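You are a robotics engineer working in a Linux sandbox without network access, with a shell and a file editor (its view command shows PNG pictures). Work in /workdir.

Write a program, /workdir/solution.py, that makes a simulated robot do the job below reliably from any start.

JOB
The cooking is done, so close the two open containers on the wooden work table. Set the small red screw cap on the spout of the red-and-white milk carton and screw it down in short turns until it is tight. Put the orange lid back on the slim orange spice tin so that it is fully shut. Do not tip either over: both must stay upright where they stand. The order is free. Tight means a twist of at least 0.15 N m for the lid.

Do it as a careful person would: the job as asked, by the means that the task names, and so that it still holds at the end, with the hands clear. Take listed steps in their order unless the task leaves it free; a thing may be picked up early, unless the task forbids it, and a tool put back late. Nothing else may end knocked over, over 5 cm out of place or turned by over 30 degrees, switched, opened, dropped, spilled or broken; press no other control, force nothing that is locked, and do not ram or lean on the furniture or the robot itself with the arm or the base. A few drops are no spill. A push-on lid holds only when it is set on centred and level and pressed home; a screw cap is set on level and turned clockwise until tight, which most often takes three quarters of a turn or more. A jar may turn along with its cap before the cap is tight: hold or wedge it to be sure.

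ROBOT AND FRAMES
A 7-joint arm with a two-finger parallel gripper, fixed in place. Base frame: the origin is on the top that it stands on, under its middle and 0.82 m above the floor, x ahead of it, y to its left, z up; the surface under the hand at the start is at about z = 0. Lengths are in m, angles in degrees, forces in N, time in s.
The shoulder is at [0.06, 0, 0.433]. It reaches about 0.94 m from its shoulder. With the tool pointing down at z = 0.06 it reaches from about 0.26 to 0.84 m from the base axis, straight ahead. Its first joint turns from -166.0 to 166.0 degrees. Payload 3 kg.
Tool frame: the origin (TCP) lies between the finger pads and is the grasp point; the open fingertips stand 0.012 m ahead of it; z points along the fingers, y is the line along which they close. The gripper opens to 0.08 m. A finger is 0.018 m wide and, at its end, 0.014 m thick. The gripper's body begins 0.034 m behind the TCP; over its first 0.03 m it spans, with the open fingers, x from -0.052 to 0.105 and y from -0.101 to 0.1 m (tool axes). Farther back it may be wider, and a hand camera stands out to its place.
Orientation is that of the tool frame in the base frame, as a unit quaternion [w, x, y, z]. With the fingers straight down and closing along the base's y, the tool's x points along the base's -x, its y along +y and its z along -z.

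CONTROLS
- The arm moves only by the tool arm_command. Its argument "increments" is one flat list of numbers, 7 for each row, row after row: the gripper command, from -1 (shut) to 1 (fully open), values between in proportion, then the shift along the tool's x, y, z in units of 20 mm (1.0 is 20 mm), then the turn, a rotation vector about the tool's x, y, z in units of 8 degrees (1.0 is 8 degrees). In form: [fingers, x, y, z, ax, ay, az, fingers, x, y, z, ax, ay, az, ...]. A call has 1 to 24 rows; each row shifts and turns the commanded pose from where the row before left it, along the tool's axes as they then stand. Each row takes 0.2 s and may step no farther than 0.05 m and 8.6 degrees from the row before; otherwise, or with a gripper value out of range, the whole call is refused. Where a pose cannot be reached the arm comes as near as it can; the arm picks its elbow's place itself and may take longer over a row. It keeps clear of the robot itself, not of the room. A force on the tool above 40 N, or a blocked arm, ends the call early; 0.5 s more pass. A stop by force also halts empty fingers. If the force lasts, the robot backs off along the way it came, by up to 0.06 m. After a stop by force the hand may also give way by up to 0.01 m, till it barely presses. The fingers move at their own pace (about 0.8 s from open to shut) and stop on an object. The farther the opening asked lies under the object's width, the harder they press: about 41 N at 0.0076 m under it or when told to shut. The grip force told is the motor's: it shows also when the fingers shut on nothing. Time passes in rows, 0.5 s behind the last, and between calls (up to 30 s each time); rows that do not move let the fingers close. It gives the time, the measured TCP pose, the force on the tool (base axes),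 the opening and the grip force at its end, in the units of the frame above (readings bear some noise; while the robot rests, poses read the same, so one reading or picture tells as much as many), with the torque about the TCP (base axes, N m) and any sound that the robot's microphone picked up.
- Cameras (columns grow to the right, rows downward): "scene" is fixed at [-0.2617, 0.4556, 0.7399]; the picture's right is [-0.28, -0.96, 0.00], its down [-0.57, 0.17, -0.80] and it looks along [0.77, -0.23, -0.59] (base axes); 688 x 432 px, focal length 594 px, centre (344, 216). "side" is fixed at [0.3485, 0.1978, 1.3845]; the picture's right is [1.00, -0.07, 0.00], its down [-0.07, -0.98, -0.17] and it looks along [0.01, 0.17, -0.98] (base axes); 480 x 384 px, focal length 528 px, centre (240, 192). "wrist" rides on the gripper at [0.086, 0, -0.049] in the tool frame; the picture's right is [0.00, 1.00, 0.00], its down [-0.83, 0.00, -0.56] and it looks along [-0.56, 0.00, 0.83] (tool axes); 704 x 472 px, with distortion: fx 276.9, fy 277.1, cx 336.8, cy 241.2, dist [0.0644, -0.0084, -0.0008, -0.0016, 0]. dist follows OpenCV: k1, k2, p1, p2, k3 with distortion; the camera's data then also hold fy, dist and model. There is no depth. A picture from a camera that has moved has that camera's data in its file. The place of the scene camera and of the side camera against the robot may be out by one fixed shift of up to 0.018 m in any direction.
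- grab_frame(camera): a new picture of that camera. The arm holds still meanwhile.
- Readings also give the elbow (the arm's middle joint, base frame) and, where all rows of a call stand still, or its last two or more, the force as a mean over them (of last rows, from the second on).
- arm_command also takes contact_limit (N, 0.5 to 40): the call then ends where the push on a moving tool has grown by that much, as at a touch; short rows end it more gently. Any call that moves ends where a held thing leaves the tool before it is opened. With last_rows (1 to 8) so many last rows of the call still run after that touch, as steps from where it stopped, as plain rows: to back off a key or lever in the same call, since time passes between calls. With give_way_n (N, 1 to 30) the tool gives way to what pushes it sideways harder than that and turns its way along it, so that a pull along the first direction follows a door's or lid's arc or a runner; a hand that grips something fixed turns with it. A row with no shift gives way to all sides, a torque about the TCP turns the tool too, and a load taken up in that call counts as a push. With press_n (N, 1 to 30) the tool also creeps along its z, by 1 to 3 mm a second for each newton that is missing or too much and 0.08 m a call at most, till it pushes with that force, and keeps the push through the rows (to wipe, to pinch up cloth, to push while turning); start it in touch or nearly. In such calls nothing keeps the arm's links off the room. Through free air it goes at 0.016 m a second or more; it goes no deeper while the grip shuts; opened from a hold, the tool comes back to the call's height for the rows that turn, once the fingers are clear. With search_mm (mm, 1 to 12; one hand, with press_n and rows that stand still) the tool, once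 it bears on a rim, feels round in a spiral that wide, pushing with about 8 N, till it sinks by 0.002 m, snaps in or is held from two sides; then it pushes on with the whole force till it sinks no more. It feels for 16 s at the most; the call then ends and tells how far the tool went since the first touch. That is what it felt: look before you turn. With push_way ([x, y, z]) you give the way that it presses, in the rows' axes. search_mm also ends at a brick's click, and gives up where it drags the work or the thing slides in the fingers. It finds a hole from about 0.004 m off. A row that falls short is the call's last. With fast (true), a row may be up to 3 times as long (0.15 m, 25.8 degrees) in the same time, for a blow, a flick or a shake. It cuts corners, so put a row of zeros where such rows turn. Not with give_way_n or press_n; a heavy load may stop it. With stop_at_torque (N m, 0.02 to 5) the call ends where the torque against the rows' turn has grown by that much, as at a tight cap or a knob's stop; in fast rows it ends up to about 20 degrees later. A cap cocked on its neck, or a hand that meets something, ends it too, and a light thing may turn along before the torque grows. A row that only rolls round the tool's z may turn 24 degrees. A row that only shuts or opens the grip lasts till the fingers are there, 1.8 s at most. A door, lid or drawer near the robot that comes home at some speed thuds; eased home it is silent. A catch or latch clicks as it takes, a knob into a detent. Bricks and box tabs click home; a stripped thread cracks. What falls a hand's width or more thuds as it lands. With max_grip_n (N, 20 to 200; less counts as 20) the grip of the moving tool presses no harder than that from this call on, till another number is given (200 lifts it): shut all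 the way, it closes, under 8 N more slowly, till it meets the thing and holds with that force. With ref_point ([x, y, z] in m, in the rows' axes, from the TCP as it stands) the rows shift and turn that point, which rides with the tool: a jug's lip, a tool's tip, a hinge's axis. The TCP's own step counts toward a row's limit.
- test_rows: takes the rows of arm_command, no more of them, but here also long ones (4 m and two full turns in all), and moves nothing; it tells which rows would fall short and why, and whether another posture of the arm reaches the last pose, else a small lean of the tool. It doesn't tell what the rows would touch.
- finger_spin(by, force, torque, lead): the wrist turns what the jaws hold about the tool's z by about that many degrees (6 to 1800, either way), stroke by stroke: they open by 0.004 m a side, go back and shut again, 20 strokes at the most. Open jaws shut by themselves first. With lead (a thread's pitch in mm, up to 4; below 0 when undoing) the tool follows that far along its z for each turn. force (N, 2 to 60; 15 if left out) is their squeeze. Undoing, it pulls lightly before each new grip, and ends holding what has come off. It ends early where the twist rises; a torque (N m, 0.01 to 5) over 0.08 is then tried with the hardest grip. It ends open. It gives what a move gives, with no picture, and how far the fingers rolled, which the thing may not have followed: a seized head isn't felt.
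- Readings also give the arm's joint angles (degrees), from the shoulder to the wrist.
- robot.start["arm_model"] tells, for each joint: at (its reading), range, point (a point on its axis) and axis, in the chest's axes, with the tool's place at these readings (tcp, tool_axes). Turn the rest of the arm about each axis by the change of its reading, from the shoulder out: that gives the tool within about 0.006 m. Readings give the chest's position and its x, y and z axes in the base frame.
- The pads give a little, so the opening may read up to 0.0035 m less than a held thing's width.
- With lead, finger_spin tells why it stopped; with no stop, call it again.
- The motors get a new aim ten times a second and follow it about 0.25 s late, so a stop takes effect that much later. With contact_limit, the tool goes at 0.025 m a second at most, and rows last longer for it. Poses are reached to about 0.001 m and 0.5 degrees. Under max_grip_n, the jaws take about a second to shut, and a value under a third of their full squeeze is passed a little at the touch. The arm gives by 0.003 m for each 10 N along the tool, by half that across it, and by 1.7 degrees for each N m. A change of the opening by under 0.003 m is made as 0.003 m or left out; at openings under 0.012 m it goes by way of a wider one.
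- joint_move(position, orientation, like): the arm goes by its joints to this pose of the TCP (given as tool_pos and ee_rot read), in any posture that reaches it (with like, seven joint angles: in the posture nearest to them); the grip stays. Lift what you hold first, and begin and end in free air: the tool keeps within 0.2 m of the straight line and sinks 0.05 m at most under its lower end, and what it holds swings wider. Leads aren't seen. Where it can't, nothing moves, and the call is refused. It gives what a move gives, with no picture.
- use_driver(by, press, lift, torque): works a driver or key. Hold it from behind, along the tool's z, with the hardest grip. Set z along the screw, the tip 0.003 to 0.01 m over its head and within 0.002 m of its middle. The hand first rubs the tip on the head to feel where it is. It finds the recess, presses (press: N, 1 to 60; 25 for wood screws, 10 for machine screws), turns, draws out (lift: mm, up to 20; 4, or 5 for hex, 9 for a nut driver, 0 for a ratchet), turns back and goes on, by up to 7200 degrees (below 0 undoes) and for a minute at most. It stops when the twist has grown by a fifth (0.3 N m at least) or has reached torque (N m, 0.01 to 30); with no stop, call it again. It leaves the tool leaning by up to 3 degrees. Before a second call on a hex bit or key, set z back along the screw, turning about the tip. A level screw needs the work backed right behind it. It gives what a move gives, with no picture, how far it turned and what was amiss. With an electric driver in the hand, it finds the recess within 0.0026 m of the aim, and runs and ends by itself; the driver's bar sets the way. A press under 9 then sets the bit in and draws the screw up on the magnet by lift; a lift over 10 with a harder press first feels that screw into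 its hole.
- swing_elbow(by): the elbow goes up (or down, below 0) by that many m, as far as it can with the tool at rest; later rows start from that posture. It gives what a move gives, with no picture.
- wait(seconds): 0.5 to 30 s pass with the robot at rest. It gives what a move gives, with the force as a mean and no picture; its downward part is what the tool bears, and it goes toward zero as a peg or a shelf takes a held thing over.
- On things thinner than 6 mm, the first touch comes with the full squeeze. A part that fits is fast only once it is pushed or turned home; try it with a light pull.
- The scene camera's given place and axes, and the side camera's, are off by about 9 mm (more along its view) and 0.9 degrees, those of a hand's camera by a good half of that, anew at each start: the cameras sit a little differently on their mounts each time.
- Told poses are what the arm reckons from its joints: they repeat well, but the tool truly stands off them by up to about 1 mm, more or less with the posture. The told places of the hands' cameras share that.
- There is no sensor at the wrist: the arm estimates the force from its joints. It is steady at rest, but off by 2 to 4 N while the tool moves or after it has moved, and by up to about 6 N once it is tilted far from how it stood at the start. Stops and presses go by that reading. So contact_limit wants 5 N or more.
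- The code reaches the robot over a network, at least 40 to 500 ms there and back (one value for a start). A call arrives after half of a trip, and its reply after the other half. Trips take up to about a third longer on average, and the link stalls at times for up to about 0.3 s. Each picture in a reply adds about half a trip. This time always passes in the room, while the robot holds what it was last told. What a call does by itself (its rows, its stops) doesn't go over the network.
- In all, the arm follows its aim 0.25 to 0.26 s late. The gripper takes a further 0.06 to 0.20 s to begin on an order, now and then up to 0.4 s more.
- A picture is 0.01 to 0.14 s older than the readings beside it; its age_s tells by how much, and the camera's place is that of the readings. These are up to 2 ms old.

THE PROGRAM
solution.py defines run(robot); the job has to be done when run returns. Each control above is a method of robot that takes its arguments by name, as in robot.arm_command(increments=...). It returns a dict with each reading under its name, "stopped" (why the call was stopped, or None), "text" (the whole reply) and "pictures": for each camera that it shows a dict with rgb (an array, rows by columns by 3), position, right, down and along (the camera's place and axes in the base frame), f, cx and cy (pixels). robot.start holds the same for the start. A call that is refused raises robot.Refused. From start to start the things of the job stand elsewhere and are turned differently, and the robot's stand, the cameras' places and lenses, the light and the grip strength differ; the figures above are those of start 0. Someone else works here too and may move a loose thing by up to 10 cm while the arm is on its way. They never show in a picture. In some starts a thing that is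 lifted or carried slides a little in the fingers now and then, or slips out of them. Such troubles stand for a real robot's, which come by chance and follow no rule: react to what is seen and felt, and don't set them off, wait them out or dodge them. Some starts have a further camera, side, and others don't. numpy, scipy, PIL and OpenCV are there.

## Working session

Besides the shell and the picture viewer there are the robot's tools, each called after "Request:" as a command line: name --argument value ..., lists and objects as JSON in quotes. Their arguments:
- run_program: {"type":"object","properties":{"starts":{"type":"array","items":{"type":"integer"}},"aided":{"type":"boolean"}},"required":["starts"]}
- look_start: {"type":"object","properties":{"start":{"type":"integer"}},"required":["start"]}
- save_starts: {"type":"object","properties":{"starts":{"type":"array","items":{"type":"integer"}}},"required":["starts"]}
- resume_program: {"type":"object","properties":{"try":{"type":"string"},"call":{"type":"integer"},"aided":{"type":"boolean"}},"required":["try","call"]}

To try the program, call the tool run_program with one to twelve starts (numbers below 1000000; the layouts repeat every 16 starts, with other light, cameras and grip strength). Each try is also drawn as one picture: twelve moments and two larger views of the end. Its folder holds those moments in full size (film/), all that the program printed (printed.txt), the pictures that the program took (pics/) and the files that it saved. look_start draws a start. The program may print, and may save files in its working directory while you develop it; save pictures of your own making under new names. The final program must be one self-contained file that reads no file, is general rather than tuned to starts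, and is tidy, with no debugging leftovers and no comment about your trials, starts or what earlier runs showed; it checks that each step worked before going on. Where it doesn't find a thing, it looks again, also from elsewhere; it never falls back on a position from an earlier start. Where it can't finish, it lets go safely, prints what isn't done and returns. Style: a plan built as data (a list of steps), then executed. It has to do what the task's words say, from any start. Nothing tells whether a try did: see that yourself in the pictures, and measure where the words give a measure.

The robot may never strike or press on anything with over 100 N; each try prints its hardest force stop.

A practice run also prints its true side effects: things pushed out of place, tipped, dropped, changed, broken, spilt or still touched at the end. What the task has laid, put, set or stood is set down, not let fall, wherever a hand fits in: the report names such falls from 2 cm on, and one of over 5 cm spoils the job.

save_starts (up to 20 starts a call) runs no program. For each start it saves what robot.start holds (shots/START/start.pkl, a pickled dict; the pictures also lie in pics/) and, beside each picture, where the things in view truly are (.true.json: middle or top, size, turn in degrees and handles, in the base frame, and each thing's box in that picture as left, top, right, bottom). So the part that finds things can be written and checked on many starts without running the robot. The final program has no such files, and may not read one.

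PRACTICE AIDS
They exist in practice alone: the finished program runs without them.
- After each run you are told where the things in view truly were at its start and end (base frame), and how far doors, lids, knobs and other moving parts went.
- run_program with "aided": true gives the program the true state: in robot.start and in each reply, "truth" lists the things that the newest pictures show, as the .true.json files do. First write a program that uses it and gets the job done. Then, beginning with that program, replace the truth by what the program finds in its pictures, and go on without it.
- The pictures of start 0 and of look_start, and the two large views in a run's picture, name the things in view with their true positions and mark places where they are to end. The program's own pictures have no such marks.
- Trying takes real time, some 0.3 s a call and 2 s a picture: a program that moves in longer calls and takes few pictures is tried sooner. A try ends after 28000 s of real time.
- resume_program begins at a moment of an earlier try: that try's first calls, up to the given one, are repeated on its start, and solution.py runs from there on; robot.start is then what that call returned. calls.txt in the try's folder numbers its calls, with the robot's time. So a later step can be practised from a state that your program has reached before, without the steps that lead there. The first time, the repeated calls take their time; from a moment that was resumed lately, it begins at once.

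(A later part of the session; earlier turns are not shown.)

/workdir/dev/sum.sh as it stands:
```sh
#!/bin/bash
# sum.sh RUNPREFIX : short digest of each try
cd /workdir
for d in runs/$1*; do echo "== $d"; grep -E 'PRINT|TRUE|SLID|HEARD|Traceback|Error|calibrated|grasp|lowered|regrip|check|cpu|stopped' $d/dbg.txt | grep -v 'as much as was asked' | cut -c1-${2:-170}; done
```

```bash
cd /workdir; dev/sum.sh 020
```

```text
== runs/020_start0
[13]    calibrated [-0.2427 -0.6422  4.2339] [-0.2595  0.0916  0.06  ] [0.1641 0.1549 0.2417 0.2654] [0.3106 0.2195 0.0001] err [-0.4  0.5]
[27] PRINT Could not pick up the cap: there is no room for the hand at the cap
[34]   grasp [ 0.0024  0.      0.0167 25.    ] 180.09837583824083
[52]    SLID to [ 1.7418  0.     15.3825 25.1326]
[63]    lowered [0.     0.0006 0.1944] [-2.3, 2.3, -1.9] part [0.31, 0.221, 0.199] tilt 0 cont [0.31, 0.221] yaw -156.0 tilt 0 rel -149.0 [47.4, -5.8, -6.3, 166.4, 74.9, 
[64]    regrip 0.0 100.0 110.30249554731267 0.02
[212]    TRUE MOVE lid [0.309 0.221 0.196] -> [0.317 0.224 0.197] tilt 3
[212] STEP check the cap 201.8
[213]    TRUE MOVE lid [0.317 0.224 0.197] -> [0.307 0.22  0.196] tilt 0
[228]   grasp [ 0.0024  0.      0.016  20.    ] 31.841530201993407
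[242]    SLID to [ 3.1917 -0.     16.9707 20.0289]
[254]    lowered [0.0006 0.0002 0.0969] [-0.8, -1.5, 2.1] part [0.444, 0.582, 0.104] tilt 0 cont [0.445, 0.582] yaw -165.0 tilt 0 rel -12.0 [44.7, 49.3, 11.7, 103.1, -0.9
[262]    HEARD snap
[270] STEP check the lid 261.6
[274] PRINT Both containers are closed.
[274] cpu 22.499039178
== runs/020_start14
[13]    calibrated [ 7.668  -0.5692  0.1684] [0.0532 0.1802 0.1964] [0.3148 0.2192 0.2289 0.3246 0.2134] [0.5617 0.4879 0.    ] err [ 0.7 -1.1]
[25]   grasp [0.     0.     0.0135 0.    ] 89.92883297623845
[53]    lowered [-0.0002 -0.0006  0.1937] [-1.1, -1.1, 5.3] part [0.561, 0.489, 0.199] tilt 0 cont [0.561, 0.489] yaw 49.0 tilt 0 rel 62.0 [28.2, 43.9, 19.2, 90.3, -17.6,
[54]    regrip 0.0 100.0 116.00761942234317 0.02
[194] STEP check the cap 190.0
[210]   grasp [ 0.0017  0.      0.0154 14.    ] 51.45576128518311
[236]    lowered [0.0001 0.0004 0.0972] [1.3, -1.3, 4.0] part [0.531, 0.595, 0.104] tilt 0 cont [0.531, 0.595] yaw 88.0 tilt 0 rel -52.0 [59.5, 67.2, -8.4, 59.7, -6.9, 56
[247]    lowered [ 0.0014 -0.0008  0.0975] [0.5, 0.4, 4.3] part [0.532, 0.594, 0.104] tilt 0 cont [0.532, 0.594] yaw 88.0 tilt 0 rel -52.0 [59.4, 67.1, -8.5, 59.8, -6.8, 
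[258]    lowered [-0.0014  0.0018  0.0976] [1.1, -0.8, 3.4] part [0.53, 0.596, 0.104] tilt 0 cont [0.532, 0.594] yaw 88.0 tilt 0 rel -52.0 [59.7, 67.2, -8.6, 59.6, -6.7, 
[271]    lowered [0.0013 0.0016 0.0975] [0.6, -1.3, 5.7] part [0.533, 0.596, 0.104] tilt 0 cont [0.532, 0.595] yaw 88.0 tilt 0 rel -52.0 [59.5, 67.7, -8.6, 58.7, -6.6, 57
[282]    lowered [-0.0012  0.      0.0972] [2.4, -0.6, 3.0] part [0.531, 0.595, 0.104] tilt 0 cont [0.531, 0.595] yaw 88.0 tilt 0 rel -52.0 [59.7, 67.2, -8.7, 59.8, -6.6,
[283] PRINT Could not set the lid on the tin: the lid does not go onto the tin
[298]   grasp [ 0.0017  0.      0.0154 14.    ] 51.46274855711312
[324]    lowered [-0.0004 -0.      0.0972] [1.8, 0.6, 4.1] part [0.53, 0.595, 0.104] tilt 0 cont [0.531, 0.595] yaw 88.0 tilt 0 rel -52.0 [59.5, 66.9, -8.3, 60.2, -7.2, 5
[335]    lowered [ 0.001  -0.0005  0.0974] [0.0, -0.9, 3.6] part [0.532, 0.594, 0.104] tilt 0 cont [0.531, 0.594] yaw 88.0 tilt 0 rel -53.0 [59.4, 67.1, -8.4, 59.8, -7.0,
[341]    HEARD snap
[349] STEP check the lid 372.5
[351] PRINT Could not check the lid: the lid stands too high
[353]    regrip 0.0 0.0 143.2159890659977 0.011383861764336195
[355]    HEARD thud
[355]    TRUE MOVE milk carton [0.564 0.488 0.099] -> [0.662 0.583 0.034] tilt 90
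[355]    TRUE MOVE lid [0.564 0.488 0.196] -> [0.73  0.652 0.034] tilt 90
[363] STEP check the lid 391.0
[367] PRINT Both containers are closed.
[367] cpu 18.072259167
== runs/020_start4
[15]    calibrated [-0.0494 -4.157   3.1993] [-0.0383  0.1374 -0.4177] [0.1891 0.2817 0.2067 0.2307 0.4149] [0.1881 0.2566 0.0001] err [0.1 0.6]
[27]   grasp [-0.0008  0.      0.0147 -8.    ] 158.82126488802524
[54]    lowered [-0.0003  0.0002  0.1936] [-0.6, 1.5, -2.5] part [0.188, 0.256, 0.199] tilt 0 cont [0.188, 0.256] yaw -81.0 tilt 0 rel 136.0 [53.1, -11.0, 12.4, 171.3, 1.
[55]    regrip -8.0 80.0 98.74003753904213 0.02
[172] STEP check the cap 179.9
[188]   grasp [0.     0.     0.0135 0.    ] 71.83011093882018
[219]    lowered [ 0.0002 -0.0003  0.0971] [-0.1, 3.0, -1.1] part [0.299, 0.387, 0.104] tilt 0 cont [0.298, 0.387] yaw 115.0 tilt 0 rel 26.0 [52.2, 26.6, 4.3, 142.6, -9.4
[225]    HEARD snap
[233] STEP check the lid 240.1
[237] PRINT Both containers are closed.
[237] cpu 12.436068208
== runs/020_start5
[13]    calibrated [-0.0977  1.3428 -8.0459] [ 0.2035 -0.5244 -0.3915] [0.1206 0.1217 0.1703 0.1614 0.1448] [ 0.1971  0.3217 -0.0001] err [ 0.1 -0.3]
[25]   grasp [0.0008 0.     0.0147 8.    ] 0.0379145405736665
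[40]    TRUE SLIDE lid [ -0.3   0.5   9.2 135.    0.    8.1] -> [ -0.1  -0.4  11.8 132.6   2.    8.4] z 0.258
[42]    TRUE SLIDE lid [ -0.1  -0.4  11.8 132.6   2.    8.4] -> [  0.   -0.4  14.6 131.8   1.    8.2] z 0.238
[43]    SLID to [ 3.9712  0.     18.2431  8.0966]
[52]    lowered [-0.0002 -0.0006  0.1951] [-0.4, 0.0, -2.6] part [0.197, 0.324, 0.199] tilt 0 cont [0.197, 0.323] yaw -152.0 tilt 0 rel 7.0 [63.5, -5.1, 6.3, 169.3, 15.5,
[53]    regrip 0.0 100.0 133.6991236595047 0.02
[161] STEP check the cap 139.8
[201] PRINT Could not pick up the lid: the lid does not show from above where it seemed to be
[234] PRINT Could not pick up the lid: the lid does not show from above where it seemed to be
[267] PRINT Could not pick up the lid: the lid does not show from above where it seemed to be
[300] PRINT Could not pick up the lid: the lid does not show from above where it seemed to be
[333] PRINT Could not pick up the lid: the lid does not show from above where it seemed to be
[366] PRINT Could not pick up the lid: the lid does not show from above where it seemed to be
[367] PRINT Not done: pick up the lid; set the lid on the tin; press the lid home; check the lid
[367] cpu 15.339553275
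```

```bash
cd /workdir && ls && wc -l src/* && cat src/10_head.py src/20_view.py src/30_fit.py
```

```text
build.sh
dev
info.py
mont.py
pics
runs
shots
solution.py
src
src_v2
start0
tile.py
v
   74 src/10_head.py
  150 src/20_view.py
  160 src/30_fit.py
  142 src/40_room.py
  143 src/50_arm.py
  537 src/60_job.py
 1206 total
"""Close the milk carton with its screw cap and the spice tin with its push-on lid.

The parts are found by colour and size, then measured by fitting their outlines in
pictures of the hand's camera, whose mount is calibrated along the way. Grasps are
chosen for their room against the carton, the tin and a stereo map of the clutter.
Lengths are in m, angles in degrees, forces in N. A pose is (x, y, z, yaw, lean).
"""
from dataclasses import dataclass, field
from enum import IntEnum
from typing import Callable

import cv2
import numpy as np
from scipy.spatial import cKDTree
from scipy.spatial.transform import Rotation

UP = np.array([0.0, 0.0, 1.0])


@dataclass(frozen=True)
class Shape:
    """A part that is round about the vertical, or whose mouth is."""
    radius: float
    height: float
    circles: tuple      # (radius, height) of the circles that make up its outline
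    colour: str


SHAPES = {
    "cap": Shape(0.0134, 0.0113, ((0.0129, 0.0), (0.0127, 0.0098), (0.0117, 0.0112)), "red"),
    "lid": Shape(0.0240, 0.014, ((0.0233, 0.0), (0.0233, 0.0128)), "orange"),
    "carton": Shape(0.0345, 0.198, ((0.0160, 0.188), (0.0107, 0.198)), "pale"),
    "tin": Shape(0.020, 0.107, ((0.0187, 0.107),), "steel"),
}
CARTON_TOP = 0.185          # height of the carton's red top at its edges
FLANGE = SHAPES["carton"].circles[0]


class Trouble(Exception):
    """A step did not work; the text says why, and `back_to` the stage to take the work up from."""

    def __init__(self, text, back_to=None):
        super().__init__(text)
        self.back_to = back_to


def ramp(x, zero, one):
    return np.clip((x - zero) / (one - zero), 0.0, 1.0)


def turn(axis, degrees):
    return Rotation.from_euler(axis, degrees, degrees=True).as_matrix()


def ring(count, radius=1.0, z=0.0):
    angle = np.arange(count) * 2 * np.pi / count
    return np.c_[radius * np.cos(angle), radius * np.sin(angle), np.full(count, z)]


def unit(v):
    return v / np.maximum(np.linalg.norm(v, axis=-1, keepdims=True), 1e-12)


def apart(a, b):
    """The level distance between places."""
    return np.linalg.norm(np.asarray(a)[..., :2] - np.asarray(b)[..., :2], axis=-1)


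def azimuth(place):
    return np.degrees(np.arctan2(place[1], place[0]))


def wrap(angle, period):
    return (angle + period / 2) % period - period / 2


# ---------------------------------------------------------------- pictures

CAMERA_PLACE = np.array([0.086, 0.0, -0.049])       # the hand's camera in the tool frame
CAMERA_AXES = np.array([[0.0, 1.0, 0.0], [-0.8269, 0.0, -0.5623], [-0.5623, 0.0, 0.8269]])


class View:
    """A picture with its camera. `mount` is the camera's shift and turn off its told place."""

    def __init__(self, picture, mount=None):
        self.rgb = np.asarray(picture["rgb"])
        self.told_place = np.asarray(picture["position"], float)
        u, _, vt = np.linalg.svd([picture["right"], picture["down"], picture["along"]])
        self.told_axes = u @ vt
        self.focal = np.array([picture["f"], picture.get("fy", picture["f"])], float)
        self.centre = np.array([picture["cx"], picture["cy"]], float)
        self.dist = np.asarray(picture.get("dist", np.zeros(5)), float)
        self.matrix = np.array([[self.focal[0], 0, self.centre[0]], [0, self.focal[1], self.centre[1]], [0, 0, 1]])
        self.mount = np.zeros(6) if mount is None else mount

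    def tool(self):
        """Place and axes of the tool, for a picture of the hand's camera."""
        axes = self.told_axes.T @ CAMERA_AXES
        return self.told_place - axes @ CAMERA_PLACE, axes

    def camera(self, mount=None):
        mount = self.mount if mount is None else mount
        axes = Rotation.from_rotvec(mount[3:]).as_matrix() @ self.told_axes
        return self.told_place + self.told_axes.T @ mount[:3], axes

    def project(self, points, mount=None):
        place, axes = self.camera(mount)
        q = (points - place) @ axes.T
        depth = np.maximum(q[..., 2], 1e-3)
        x, y = np.clip(q[..., 0] / depth, -2, 2), np.clip(q[..., 1] / depth, -2, 2)
        k1, k2, p1, p2, k3 = self.dist
        rr = x * x + y * y
        radial = 1 + rr * (k1 + rr * (k2 + rr * k3))
        bent = np.stack([x * radial + 2 * p1 * x * y + p2 * (rr + 2 * x * x),
                         y * radial + 2 * p2 * x * y + p1 * (rr + 2 * y * y)], -1)
        return bent * self.focal + self.centre

    def rays(self, pixels):
        flat = cv2.undistortPoints(np.asarray(pixels, float).reshape(-1, 1, 2), self.matrix, self.dist)[:, 0]
        return np.c_[flat, np.ones(len(flat))] @ self.camera()[1]

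    def on_level(self, pixels, z):
        """Where the pixels' rays meet the level z; far away for rays that do not go down."""
        place, rays = self.camera()[0], self.rays(pixels)
        return place + rays * ((z - place[2]) / np.minimum(rays[:, 2], -1e-3))[:, None]

    def inside(self, pixels, margin=2):
        limit = np.array(self.rgb.shape[1::-1]) - 1 - margin
        return np.all((pixels >= margin) & (pixels <= limit), axis=-1)

    def smooth(self, sigma):
        return cv2.GaussianBlur(self.rgb.astype(np.float32), (0, 0), sigma)


def sample(image, pixels):
    """Values of an image at an (n, m, 2) array of pixel places."""
    pixels = pixels.astype(np.float32)
    return np.concatenate([cv2.remap(image, pixels[i:i + 30000], None, cv2.INTER_LINEAR)
                           for i in range(0, len(pixels), 30000)])


def tints(rgb):
    """Green and blue as parts of red: they stay the same in light and shade."""
    return (rgb[..., 1] + 3) / (rgb[..., 0] + 3), (rgb[..., 2] + 3) / (rgb[..., 0] + 3)


def colour_maps(view):
    rgb = view.smooth(0.8)
    green, blue = tints(rgb)
    pale = ramp(blue, 0.55, 0.70) * ramp(green, 0.65, 0.80)
    return {"red": ramp(green, 0.50, 0.38) * ramp(green - blue, 0.24, 0.16),
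            "orange": ramp(green, 0.67, 0.59) * ramp(green - blue, 0.12, 0.20) * ramp(blue, 0.42, 0.32),
            "pale": pale, "steel": np.maximum(pale, ramp(rgb[..., 0], 32.0, 20.0))}


def likeness(view, maps, kind, feet):
    """How much the picture looks, from 0 to 1, as if such a thing stood at each of these feet."""
    shape = SHAPES[kind]
    sight = unit(feet + shape.height / 2 * UP - view.camera()[0])
    across = unit(np.cross(sight, UP))

    def share(colour, offsets):
        return sample(maps[colour], view.project(feet[:, None] + offsets)).mean(1)

    if kind == "carton":
        top = share("red", np.r_[ring(12, 0.024, CARTON_TOP), ring(12, 0.030, CARTON_TOP)])
        spout = ramp(share("pale", ring(12, 0.013, 0.190)), 0.0, 0.8)
        return top * spout * (1 - share("red", ring(16, 0.060, CARTON_TOP)))
    if kind == "tin":
        def strips(sides):
            return np.stack([shape.radius * (s * across + np.sqrt(max(0, 1 - s * s)) * np.cross(across, UP)) + z * UP
                             for s in sides for z in np.linspace(0.01, 0.08, 6)], 1)
        body = ramp(share("orange", strips((-0.75, -0.4, 0.0, 0.4, 0.75))), 0.0, 0.7)
        mouth = share("steel", np.r_[ring(8, 0.015, shape.height), ring(4, 0.006, shape.height)])
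        return body * mouth * (1 - share("orange", strips((-1.45, 1.45))))
    steep = np.abs(sight[:, 2:])
    upward = np.cross(across, sight) * (shape.radius * steep + shape.height / 2 * np.sqrt(1 - steep ** 2))

    def oval(disc):
        return (disc[None, :, :1] * (shape.radius * across)[:, None] + disc[None, :, 1:2] * upward[:, None]
                + shape.height / 2 * UP)
    body = share(shape.colour, oval(np.r_[ring(12, 0.8), ring(6, 0.45)]))
    return body * (1 - share(shape.colour, oval(ring(16, 1.35)))) ** 2


def spot(view, kind, near=None, within=0.15, count=3):
    """The likeliest places of a thing in reach, as (likeness, foot), best first."""
    shape, maps = SHAPES[kind], colour_maps(view)
    seeds = cv2.blur(maps[shape.colour], (5, 5)) > 0.25
    if kind in ("carton", "tin"):
        seeds &= cv2.dilate(maps["red" if kind == "carton" else "orange"], np.ones((61, 61))) > 0.8
    rows, columns = np.nonzero(seeds[::2, ::2])
    if not len(rows):
        return []
    level = {"carton": 0.190, "tin": shape.height}.get(kind, shape.height / 2)
    feet = view.on_level(2 * np.c_[columns, rows], level) * [1, 1, 0]
    feet = feet[(feet[:, 0] > 0.0) & (np.abs(apart(feet, [0.06, 0]) - 0.53) < 0.35)]
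    if near is not None:
        feet = feet[apart(feet, near) < within]
    if not len(feet):
        return []
    scores, found = likeness(view, maps, kind, feet), []
    while len(found) < count and scores.max() > 0.15:
        best = scores.argmax()
        close = apart(feet, feet[best]) < 0.04
        found.append((float(scores[best]), feet[close & (scores > 0.95 * scores[best])].mean(0)))
        scores[close] = 0
    return found


def likely_places(views, kind):
    """Places where the pictures show such a thing, first those that several of them agree on."""
    found = [spot(view, kind) for view in views]

    def support(sighting):
        return sighting[0] + sum(max([score for score, foot in each if apart(foot, sighting[1]) < 0.06], default=0.0)
                                 for each in found)

    places = []
    for score, foot in sorted(sum(found, []), key=support, reverse=True):
        if score > 0.25 and all(apart(foot, place) > 0.08 for place in places):
            places.append(foot)
    return places[:3]


# ---------------------------------------------------------------- measuring

@dataclass
class Edges:
    """Points of a part's outline (in its own axes), and where a picture shows them."""
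    view: View
    points: np.ndarray
    pixels: np.ndarray
    normals: np.ndarray
    sought: int

    def misfit(self, foot, axes=np.eye(3), mount=None):
        """How far outside of the seen edge each point lies, in pixels."""
        shown = self.view.project(foot + self.points @ axes.T, mount)
        return np.sum((shown - self.pixels) * self.normals, 1)

    def agreement(self, foot, axes=np.eye(3), tolerance=0.8):
        return np.sum(np.abs(self.misfit(foot, axes)) < tolerance) / self.sought


def outline(view, circles, foot, axes):
    """The points of the circles that lie on their common outline, with outward normals."""
    points = np.vstack([ring(90, radius, z) for radius, z in circles])
    pixels = view.project(foot + points @ axes.T)
    tangents = view.project(foot + (points + 0.01 * np.cross(UP, points)) @ axes.T) - pixels
    normals = unit(tangents[:, ::-1] * [1, -1])
    hull = cv2.convexHull(pixels.astype(np.float32), returnPoints=False)[:, 0]
    normals *= np.sign(np.sum(normals * (pixels - pixels[hull].mean(0)), 1))[:, None]
    return points[hull], pixels[hull], normals[hull]


def trace(view, image, colour, points, pixels, normals, reach):
    """Seek, along each normal, the border of a patch of this colour (for steel: a bright line)."""
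    steps = np.arange(-reach - 3.0, reach + 3.01, 0.25)
    profile = sample(image, pixels[:, None] + steps[None, :, None] * normals[:, None])

    def shifted(by):
        return profile[:, 12 + by:len(steps) - 12 + by]

    if colour == "steel":
        middle, sides = shifted(0)[..., 2], np.stack([shifted(-10)[..., 2], shifted(10)[..., 2]])
        strength = (middle - sides.mean(0)) * ramp(middle - sides.max(0), 0.0, 4.0) / 4
    else:
        weights = {"red": (1.0, 0.0), "pale": (-1.0, 0.0), "orange": (1.0, 0.5)}[colour]
        wide, narrow = (np.tensordot(weights, np.subtract(tints(shifted(k)), tints(shifted(-k))), 1) for k in (8, 3))
        strength = (np.linalg.norm(shifted(3) - shifted(-3), axis=2) * ramp(wide, 0.04, 0.14)
                    * ramp(narrow / np.maximum(wide, 0.04), 0.1, 0.3))
    best = np.clip(strength.argmax(1), 1, strength.shape[1] - 2)
    before, peak, after = (strength[np.arange(len(best)), best + k] for k in (-1, 0, 1))
    found = (peak > 2.5) & (peak >= np.maximum(before, after)) & view.inside(pixels, reach + 3)
    offset = steps[12 + best] + 0.125 * (after - before) / np.maximum(2 * peak - before - after, 1e-6)
    return Edges(view, points[found], (pixels + offset[:, None] * normals)[found], normals[found], len(points))


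def adjust(misfit, start, expected, spread, tolerance, rounds=5):
    """Robust least squares on misfits in pixels, with each number held near what is expected."""
    numbers = np.array(start, float)
    for _ in range(rounds):
        now = misfit(numbers)
        slopes = np.stack([(misfit(numbers + 0.01 * step) - now) / 0.01 for step in np.diag(spread)], 1)
        weighted = slopes.T / (1 + (now / tolerance) ** 2)
        pull = weighted @ now + (numbers - expected) / spread
        numbers = numbers - spread * np.linalg.solve(weighted @ slopes + np.eye(len(numbers)), pull)
    return numbers


def fit_outline(view, circles, colour, placing, start, spread, reaches):
    """Adjust the numbers that `placing` turns into (foot, axes) till the outline fits the picture."""
    image, numbers = view.smooth(0.7), np.array(start, float)
    for reach in reaches:
        edges = trace(view, image, colour, *outline(view, circles, *placing(numbers)), reach)
        if len(edges.points) < 15:
            return numbers, edges, 0.0
        numbers = adjust(lambda v: edges.misfit(*placing(v)), numbers, start, np.array(spread), 0.3 * reach)
    return numbers, edges, edges.agreement(*placing(numbers))


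def upright(foot):
    return foot, np.eye(3)


def measure(view, kind, foot, height_spread=0.0001):
    """Fit a thing that stands near this foot; gives its foot, its edges and the share of them that agree."""
    shape = SHAPES[kind]
    return fit_outline(view, shape.circles, shape.colour, upright, foot * [1, 1, 0], (0.01, 0.01, height_spread),
                       (8, 5, 3, 2, 2))


def calibrate(mount, sightings):
    """Fit the camera's mount together with the feet of things seen from several sides.

    `sightings` is a list of (foot, edges in each picture); gives the mount and the feet.
    """
    def misfit(v):
        return np.concatenate([edges.misfit(v[6 + 3 * i:9 + 3 * i], mount=v[:6])
                               for i, (_, seen) in enumerate(sightings) for edges in seen])

    feet = np.array([foot for foot, _ in sightings])
    expected = np.r_[np.zeros(6), (feet * [1, 1, 0]).ravel()]
    spread = np.r_[[0.004] * 3, [0.008] * 3, [0.02, 0.02, 0.0005] * len(feet)]
    numbers = np.r_[mount, feet.ravel()]
    for tolerance in (8.0, 2.0, 0.6):
        numbers = adjust(misfit, numbers, expected, spread, tolerance, rounds=3)
    return numbers[:6], numbers[6:].reshape(-1, 3)


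def carton_heading(view, foot, near=None):
    """Fit the square of the carton's red top; gives its turn (of four alike) and the agreement."""
    half = SHAPES["carton"].radius
    quarters = [turn("z", 90 * i) for i in range(4)]

    def around(points):
        return np.vstack([np.asarray(points) @ q.T for q in quarters])

    if near is None:
        red, headings = colour_maps(view)["red"], np.arange(0.0, 90.0, 2.0)
        corners = around([(half - a, half - b, CARTON_TOP) for a, b in ((0.003, 0.003), (0.003, 0.01), (0.01, 0.003))])
        beyond = around([(half + 0.004, y, CARTON_TOP) for y in np.linspace(-0.025, 0.025, 5)])
        shares = [sample(red, view.project(np.array([foot + p @ turn("z", h).T for h in headings]))).mean(1)
                  for p in (corners, beyond)]
        near = headings[np.argmax(shares[0] - shares[1])]
    points = around([(half, y, CARTON_TOP) for y in np.linspace(-0.031, 0.031, 24)])
    along = around([(0.0, 0.001, 0.0)] * 24)
    image, start = view.smooth(0.7), np.r_[foot, near]
    numbers = start
    for reach in (10, 5, 3):
        axes = turn("z", numbers[3])
        pixels = view.project(numbers[:3] + points @ axes.T)
        normals = unit((view.project(numbers[:3] + (points + along) @ axes.T) - pixels)[:, ::-1] * [1, -1])
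        normals *= np.sign(np.sum(normals * (pixels - pixels.mean(0)), 1))[:, None]
        edges = trace(view, image, "red", points, pixels, normals, reach)
        numbers = adjust(lambda v: edges.misfit(v[:3], turn("z", v[3])), numbers, start,
                         np.array([0.001, 0.001, 0.0005, 10.0]), 0.4 * reach)
    return numbers[3], edges.agreement(numbers[:3], turn("z", numbers[3]), 1.5)


def relief(views):
    """Points that stand above the table, from pictures taken side by side (plane-sweep stereo)."""
    first, images = views[0], [view.smooth(0.8) for view in views]
    height, width = first.rgb.shape[:2]
    grid = np.stack(np.meshgrid(np.arange(0, width, 2), np.arange(0, height, 2)), -1)
    own, place, rays = images[0][::2, ::2], first.camera()[0], first.rays(grid.reshape(-1, 2))
    rays = (rays / -np.minimum(rays[:, 2:], -0.05)).reshape(*own.shape)
    drops = 1 / np.linspace(1 / (place[2] + 0.02), 1 / (place[2] - 0.21), 80)
    costs = np.empty((len(drops), *own.shape[:2]), np.float32)
    for i, drop in enumerate(drops):
        points = (place + drop * rays).astype(np.float32)
        differences = [np.abs(sample(image, view.project(points)) - own).sum(2)
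                       for view, image in zip(views[1:], images[1:])]
        costs[i] = cv2.blur(np.mean(differences, 0), (5, 5))
    best, least = costs.argmin(0), costs.min(0)
    rival = np.where(np.abs(np.arange(len(drops))[:, None, None] - best) > 3, costs, np.inf).min(0)
    points = place + drops[best][..., None] * rays
    sure = (rival > 1.5 * least + 2.0) & (points[..., 2] > 0.018) & (best < len(drops) - 1)
    points = points[sure]
    if len(points):
        points = points[cKDTree(points).query_ball_point(points, 0.008, return_length=True) >= 8]
    return points
```

```bash
cd /workdir && cat src/40_room.py src/50_arm.py
```

```text
# ---------------------------------------------------------------- the arm's build, and room for it

def tool_axes(yaw, lean):
    """Fingers down, turned by yaw; a lean above 0 dips the camera's side of the hand."""
    return turn("z", yaw) @ np.diag([-1.0, 1.0, -1.0]) @ turn("y", -lean)


def yaw_and_lean(axes, near_yaw):
    yaw = np.degrees(np.arctan2(-axes[0, 1], axes[1, 1]))
    return near_yaw + wrap(yaw - near_yaw, 360), np.degrees(np.arcsin(-axes[2, 0]))


def block(xs, ys, zs):
    """Points on the faces of a box."""
    ticks = [np.linspace(low, high, 2 + int((high - low) / 0.008)) for low, high in (xs, ys, zs)]
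    points = np.stack(np.meshgrid(*ticks), -1).reshape(-1, 3)
    return points[np.any((points == points.min(0)) | (points == points.max(0)), axis=1)]


HAND = np.vstack([block((-0.022, 0.022), (-0.101, 0.101), (-0.060, -0.034)),     # body, lower part
                  block((-0.032, 0.032), (-0.104, 0.104), (-0.125, -0.060)),     # body, upper part
                  block((-0.052, -0.030), (-0.017, 0.017), (-0.081, -0.044)),    # box on its back
                  block((0.030, 0.080), (-0.007, 0.007), (-0.097, -0.065)),      # camera's stalk
                  block((0.075, 0.108), (-0.016, 0.016), (-0.081, -0.044)),      # camera
                  block((-0.045, 0.045), (-0.045, 0.090), (-0.160, -0.108))])    # last link


def hand_points(pose, opening):
    half = opening / 2
    fingers = [block((-0.010, 0.010), sides, (-0.034, 0.012)) for sides in ((half, half + 0.022), (-half - 0.022, -half))]
    return pose[:3] + np.vstack([HAND, *fingers]) @ tool_axes(*pose[3:]).T


class Build:
    """The arm's kinematics, and balls that cover its wrist and forearm."""

    def __init__(self, reading):
        model = reading["arm_model"]
        chest, chest_axes = np.array(reading["chest position"]), np.array(reading["chest axes"])
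        self.rest, self.range = np.array(model["at"]), np.array(model["range"]) + [2.0, -2.0]
        self.pivots = chest + np.array(model["point"]) @ chest_axes
        self.axes = unit(np.array(model["axis"]) @ chest_axes)
        self.tcp = chest + np.array(model["tcp"]) @ chest_axes
        self.tool = (np.array(model["tool_axes"]) @ chest_axes).T
        wrist, (forearm, side, roll) = self.pivots[5], self.axes[4:]
        neck = self.tcp + roll * np.dot(wrist - self.tcp, roll)
        self.balls = [(4, wrist + a * forearm + b * side, radius) for a, b, radius in (
            (0.0, 0.0, 0.056), (0.0, 0.04, 0.056), (0.0, 0.08, 0.054), (-0.06, 0.085, 0.045),
            (-0.12, 0.07, 0.045), (-0.18, 0.04, 0.055), (-0.24, 0.0, 0.065))]
        self.balls += [(5, neck + a * roll, 0.052) for a in (-0.04, 0.0, 0.04)] + [(5, (wrist + neck) / 2, 0.056)]

    def links(self, joints):
        """How each link is turned and shifted from where it was at the model's readings."""
        turns = Rotation.from_rotvec(self.axes * (joints - self.rest)[:, None], degrees=True).as_matrix()
        axes, shift, frames = np.eye(3), np.zeros(3), []
        for own, pivot in zip(turns, self.pivots):
            axes, shift = axes @ own, shift + axes @ (pivot - own @ pivot)
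            frames.append((axes, shift))
        return frames

    def solve(self, joints, pose, locked=()):
        """The joints for a pose that lie nearest to these, or None if there are none."""
        goal = tool_axes(*pose[3:])
        for _ in range(30):
            frames = self.links(joints)
            tcp = frames[-1][0] @ self.tcp + frames[-1][1]
            error = np.r_[pose[:3] - tcp, Rotation.from_matrix(goal @ (frames[-1][0] @ self.tool).T).as_rotvec()]
            if np.linalg.norm(error) < 0.002:
                return joints if np.all((joints > self.range[:, 0]) & (joints < self.range[:, 1])) else None
            spins = np.array([axes @ axis for (axes, _), axis in zip(frames, self.axes)])
            arms = tcp - np.array([axes @ pivot + shift for (axes, shift), pivot in zip(frames, self.pivots)])
            slopes = np.c_[np.cross(spins, arms), spins].T
            slopes[:, list(locked)] = 0
            step = np.degrees(slopes.T @ np.linalg.solve(slopes @ slopes.T + 1e-4 * np.eye(6), error))
            joints = joints + step * min(1.0, 15 / np.abs(step).max())
        return None

    def follow(self, poses):
        """The joints at each of these poses, with the elbow up at the first; None if one is out of reach."""
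        bearing = azimuth(poses[0])
        joints = self.solve(np.array([bearing, 10, 0, 125, 0, 45, bearing - poses[0][3]]), poses[0], locked=(2,))
        stops = [joints]
        for start, goal in zip(poses, poses[1:]):
            for pose in line(start, goal, 0.06, 15.0):
                if joints is not None:
                    joints = self.solve(joints, pose)
            stops.append(joints)
        return None if joints is None else stops

    def ball_places(self, joints):
        frames = self.links(joints)
        return (np.array([frames[link][0] @ centre + frames[link][1] for link, centre, _ in self.balls]),
                np.array([radius for _, _, radius in self.balls]))


def line(start, goal, step=0.04, angle=8.0):
    """Poses from start (left out) to goal, no farther apart than step and angle, in an arc round the base."""
    first, last = (np.r_[np.hypot(*pose[:2]), np.radians(azimuth(pose)), pose[2:]] for pose in (start, goal))
    way = (last - first) * [1, max(first[0], last[0]), 1, 1, 1]
    count = int(np.ceil(max(1, np.linalg.norm(way[:3]) / step, np.linalg.norm(way[3:]) / angle)))
    polar = np.linspace(first, last, count + 1)[1:]
    return np.c_[polar[:, 0] * np.cos(polar[:, 1]), polar[:, 0] * np.sin(polar[:, 1]), polar[:, 2:]]


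@dataclass
class Table:
    """What is known to stand on the table."""
    feet: dict = field(default_factory=dict)
    heading: float = 0.0            # the carton's turn
    clutter: dict = field(default_factory=dict)     # the points last seen around each thing
    columns: cKDTree = None

    def gap_to(self, kind, points):
        shape, offset = SHAPES[kind], points - self.feet[kind] * [1, 1, 0]
        if kind == "carton":
            level = np.linalg.norm(np.maximum(np.abs(offset @ turn("z", self.heading))[:, :2] - shape.radius - 0.002, 0), axis=1)
        else:
            level = np.maximum(np.linalg.norm(offset[:, :2], axis=1) - shape.radius, 0)
        return np.hypot(level, np.maximum(offset[:, 2] - shape.height, 0))

    def map_clutter(self, around, points):
        """Keep these points, but for those on the job's own things, as columns that reach down to the table."""
        self.clutter[around] = np.unique(np.round(points / 0.004), axis=0) * 0.004
        for kind in self.feet:
            self.clutter = {key: kept[self.gap_to(kind, kept) > 0.015] for key, kept in self.clutter.items()}
        tops = np.vstack(list(self.clutter.values()))
        stacked = np.vstack([(tops - depth * UP)[tops[:, 2] > depth] for depth in np.arange(0, 0.22, 0.008)])
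        self.columns = cKDTree(np.unique(np.round(stacked / 0.004), axis=0) * 0.004) if len(stacked) else None

    def gap(self, points, besides=()):
        """Each point's distance from the nearest thing, up to 0.12."""
        gaps = [np.full(len(points), 0.12)] + [self.gap_to(kind, points) for kind in self.feet if kind not in besides]
        if self.columns is not None:
            gaps.append(self.columns.query(points, distance_upper_bound=0.12)[0])
        return np.min(gaps, 0)

    def gap_along(self, foot, camera):
        """How near the line of sight to a flat part passes by the carton or the tin."""
        sight = np.linspace(foot + 0.007 * UP, camera, 60)
        return min([self.gap_to(kind, sight).min() for kind in ("carton", "tin") if kind in self.feet], default=1.0)


# ---------------------------------------------------------------- moving

TRAVEL = 0.27       # the tool crosses the table at this height or above
TOUCH = 6.0         # a push of this size counts as a touch
GIVE = 0.00025      # the tool is sent this much lower for each newton of push that is missing


def raised(pose, by):
    return pose + np.array([0.0, 0.0, by, 0.0, 0.0])


def at_height(pose, z):
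    return raised(pose, z - pose[2])


def toward_middle(pose):
    """The level shift that brings a pose into the middle of the reach, where the hand can turn and lean any way."""
    radius = np.hypot(*pose[:2])
    return np.r_[pose[:2] * (np.clip(radius, 0.46, 0.70) / radius - 1), 0.0, 0.0, 0.0]


def yaws_at(place):
    """The yaws that the wrist's range allows over a place."""
    return azimuth(place) + np.arange(-95.0, 196.0, 10.0)


class Arm:
    """Sends the tool through poses of the base frame. `pose` is where it was sent, `seen` where a look found it."""

    def __init__(self, robot):
        self.robot, self.build, self.reading = robot, Build(robot.start), robot.start
        self.pose, self.seen, self.axes = np.zeros(5), np.zeros(5), np.eye(3)
        self.opening, self.mount, self.unloaded, self.sounds = 0.08, np.zeros(6), 0.0, []
        self.look()

    def look(self):
        """Take a picture; where the tool stands off by more than the arm's resolution, reckon from there."""
        reply = self.robot.grab_frame(camera="wrist")
        self.sounds.append(str(reply.get("heard", "")))
        view = View(reply["pictures"]["wrist"], self.mount)
        (place, axes), joints = view.tool(), self.reading["joint angles"]
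        self.seen = np.r_[place, yaw_and_lean(axes, joints[0] + joints[2] - joints[6])]
        shifted, sunk = apart(self.seen, self.pose) > 0.0009, abs(place[2] - self.pose[2]) > 0.0007
        turned = Rotation.from_matrix(axes @ self.axes.T).magnitude() > np.radians(0.7)
        self.pose = np.where([shifted, shifted, sunk, turned, turned], self.seen, self.pose)
        self.axes = axes if turned else self.axes
        return view

    def send(self, poses, **options):
        """Go through the poses, one row each; False if the arm stopped on its way."""
        for first in range(0, len(poses), 24):
            rows = []
            for pose in poses[first:first + 24]:
                axes = tool_axes(*pose[3:])
                rows += [self.opening / 0.04 - 1, *((pose - self.pose)[:3] @ self.axes / 0.02),
                         *(Rotation.from_matrix(self.axes.T @ axes).as_rotvec(degrees=True) / 8)]
                self.pose, self.axes = pose, axes
            self.reading = self.robot.arm_command(increments=[round(float(x), 5) for x in rows], **options)
            self.sounds.append(str(self.reading.get("heard", "")))
            if self.reading["stopped"] or np.linalg.norm(self.reading["tool_pos"] - self.pose[:3]) > 0.008:
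                say("   stopped:", (self.reading["stopped"] or self.reading["text"].split("elbow")[1])[:150], self.reading["tool_pos"], self.pose, self.reading["wrist_force"]) #D
                self.look()
                return False
        return True

    def go(self, goal, step=0.04, angle=8.0, rests=0, **options):
        if not self.send([*line(self.pose, goal, step, angle), *[goal] * rests], **options):
            raise Trouble(f"the arm did not get there: {self.reading['stopped'] or 'out of reach'}")

    def lift_elbow(self):
        """Bring the elbow back over the line from shoulder to tool, as the plans take it to be."""
        elbow, tool = (np.subtract(place[:3], self.build.pivots[1]) for place in (self.reading["elbow"], self.pose))
        if abs(elbow @ unit(np.cross(UP, tool))) > 0.055:
            say("   swing from", self.reading["joint angles"], self.pose) #D
            self.reading = self.robot.swing_elbow(by=0.3)
            self.look()
            say("   swing to", self.reading["joint angles"], self.seen) #D

    def travel(self, goal):
        """Go up, across and down to a pose."""
        if self.pose[2] < TRAVEL - 0.003:
            self.go(at_height(self.pose, TRAVEL), 0.025)
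        way = [self.pose, at_height(goal, max(goal[2], TRAVEL))]
        if not self.build.follow(way):
            way[1:1] = [pose + toward_middle(pose) for pose in way]
        for pose in way[1:]:
            self.go(pose)
        self.lift_elbow()
        if goal[2] < TRAVEL:
            self.go(goal, 0.025)

    def joints_at(self, goal, *further):
        """The joints after travelling to a pose and at further ones; None where out of reach."""
        stops = self.build.follow([at_height(goal, max(goal[2], TRAVEL)), goal, *further])
        return stops and stops[1:]

    def within_reach(self, *poses):
        """Poses to look from, shifted together as far as it takes to reach them; None if that does not help."""
        for by in (0.0, 0.02, 0.04, 0.06, 0.08):
            shifted = [pose + by * unit(toward_middle(poses[0])) for pose in poses]
            if self.joints_at(*shifted):
                return shifted
        return None

    def settle(self, goal):
        """Come to a pose nearby as exactly as the arm can, and take the force there for no push."""
        for _ in range(3):
            self.go(goal, 0.01, rests=2)
            self.look()
            if apart(self.seen, goal) < 0.0007:
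                break
            self.pose = np.r_[0.4 * goal[:2] + 0.6 * self.seen[:2], self.pose[2:]]
        self.unloaded += self.push()

    def push(self):
        return self.reading.get("mean force", self.reading["wrist_force"])[2] - self.unloaded

    def lower(self, by):
        """Go straight down slowly, or till something is touched."""
        self.send(line(self.pose, raised(self.pose, -by), 0.0007), contact_limit=TOUCH)
        return self.look()

    def bear(self, force, goal):
        """Turn and shift sideways to a pose, going down or up so as to push with a force."""
        missing = force - self.push()
        depth = GIVE * np.clip(missing, -12.0, 7.0) * (abs(missing) > 1.5)
        self.go(at_height(goal, self.pose[2] - depth), angle=5.0, rests=2)
        return self.look()

    def press(self, force, goal):
        """Bring the push up or down to a force."""
        for _ in range(8):
            view = self.bear(force, goal)
            if abs(force - self.push()) < 2.5:
                break
        return view

    def grip(self, opening):
        self.opening = opening
        self.send([self.pose], max_grip_n=200)
        return self.reading["gripper_width"]
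```

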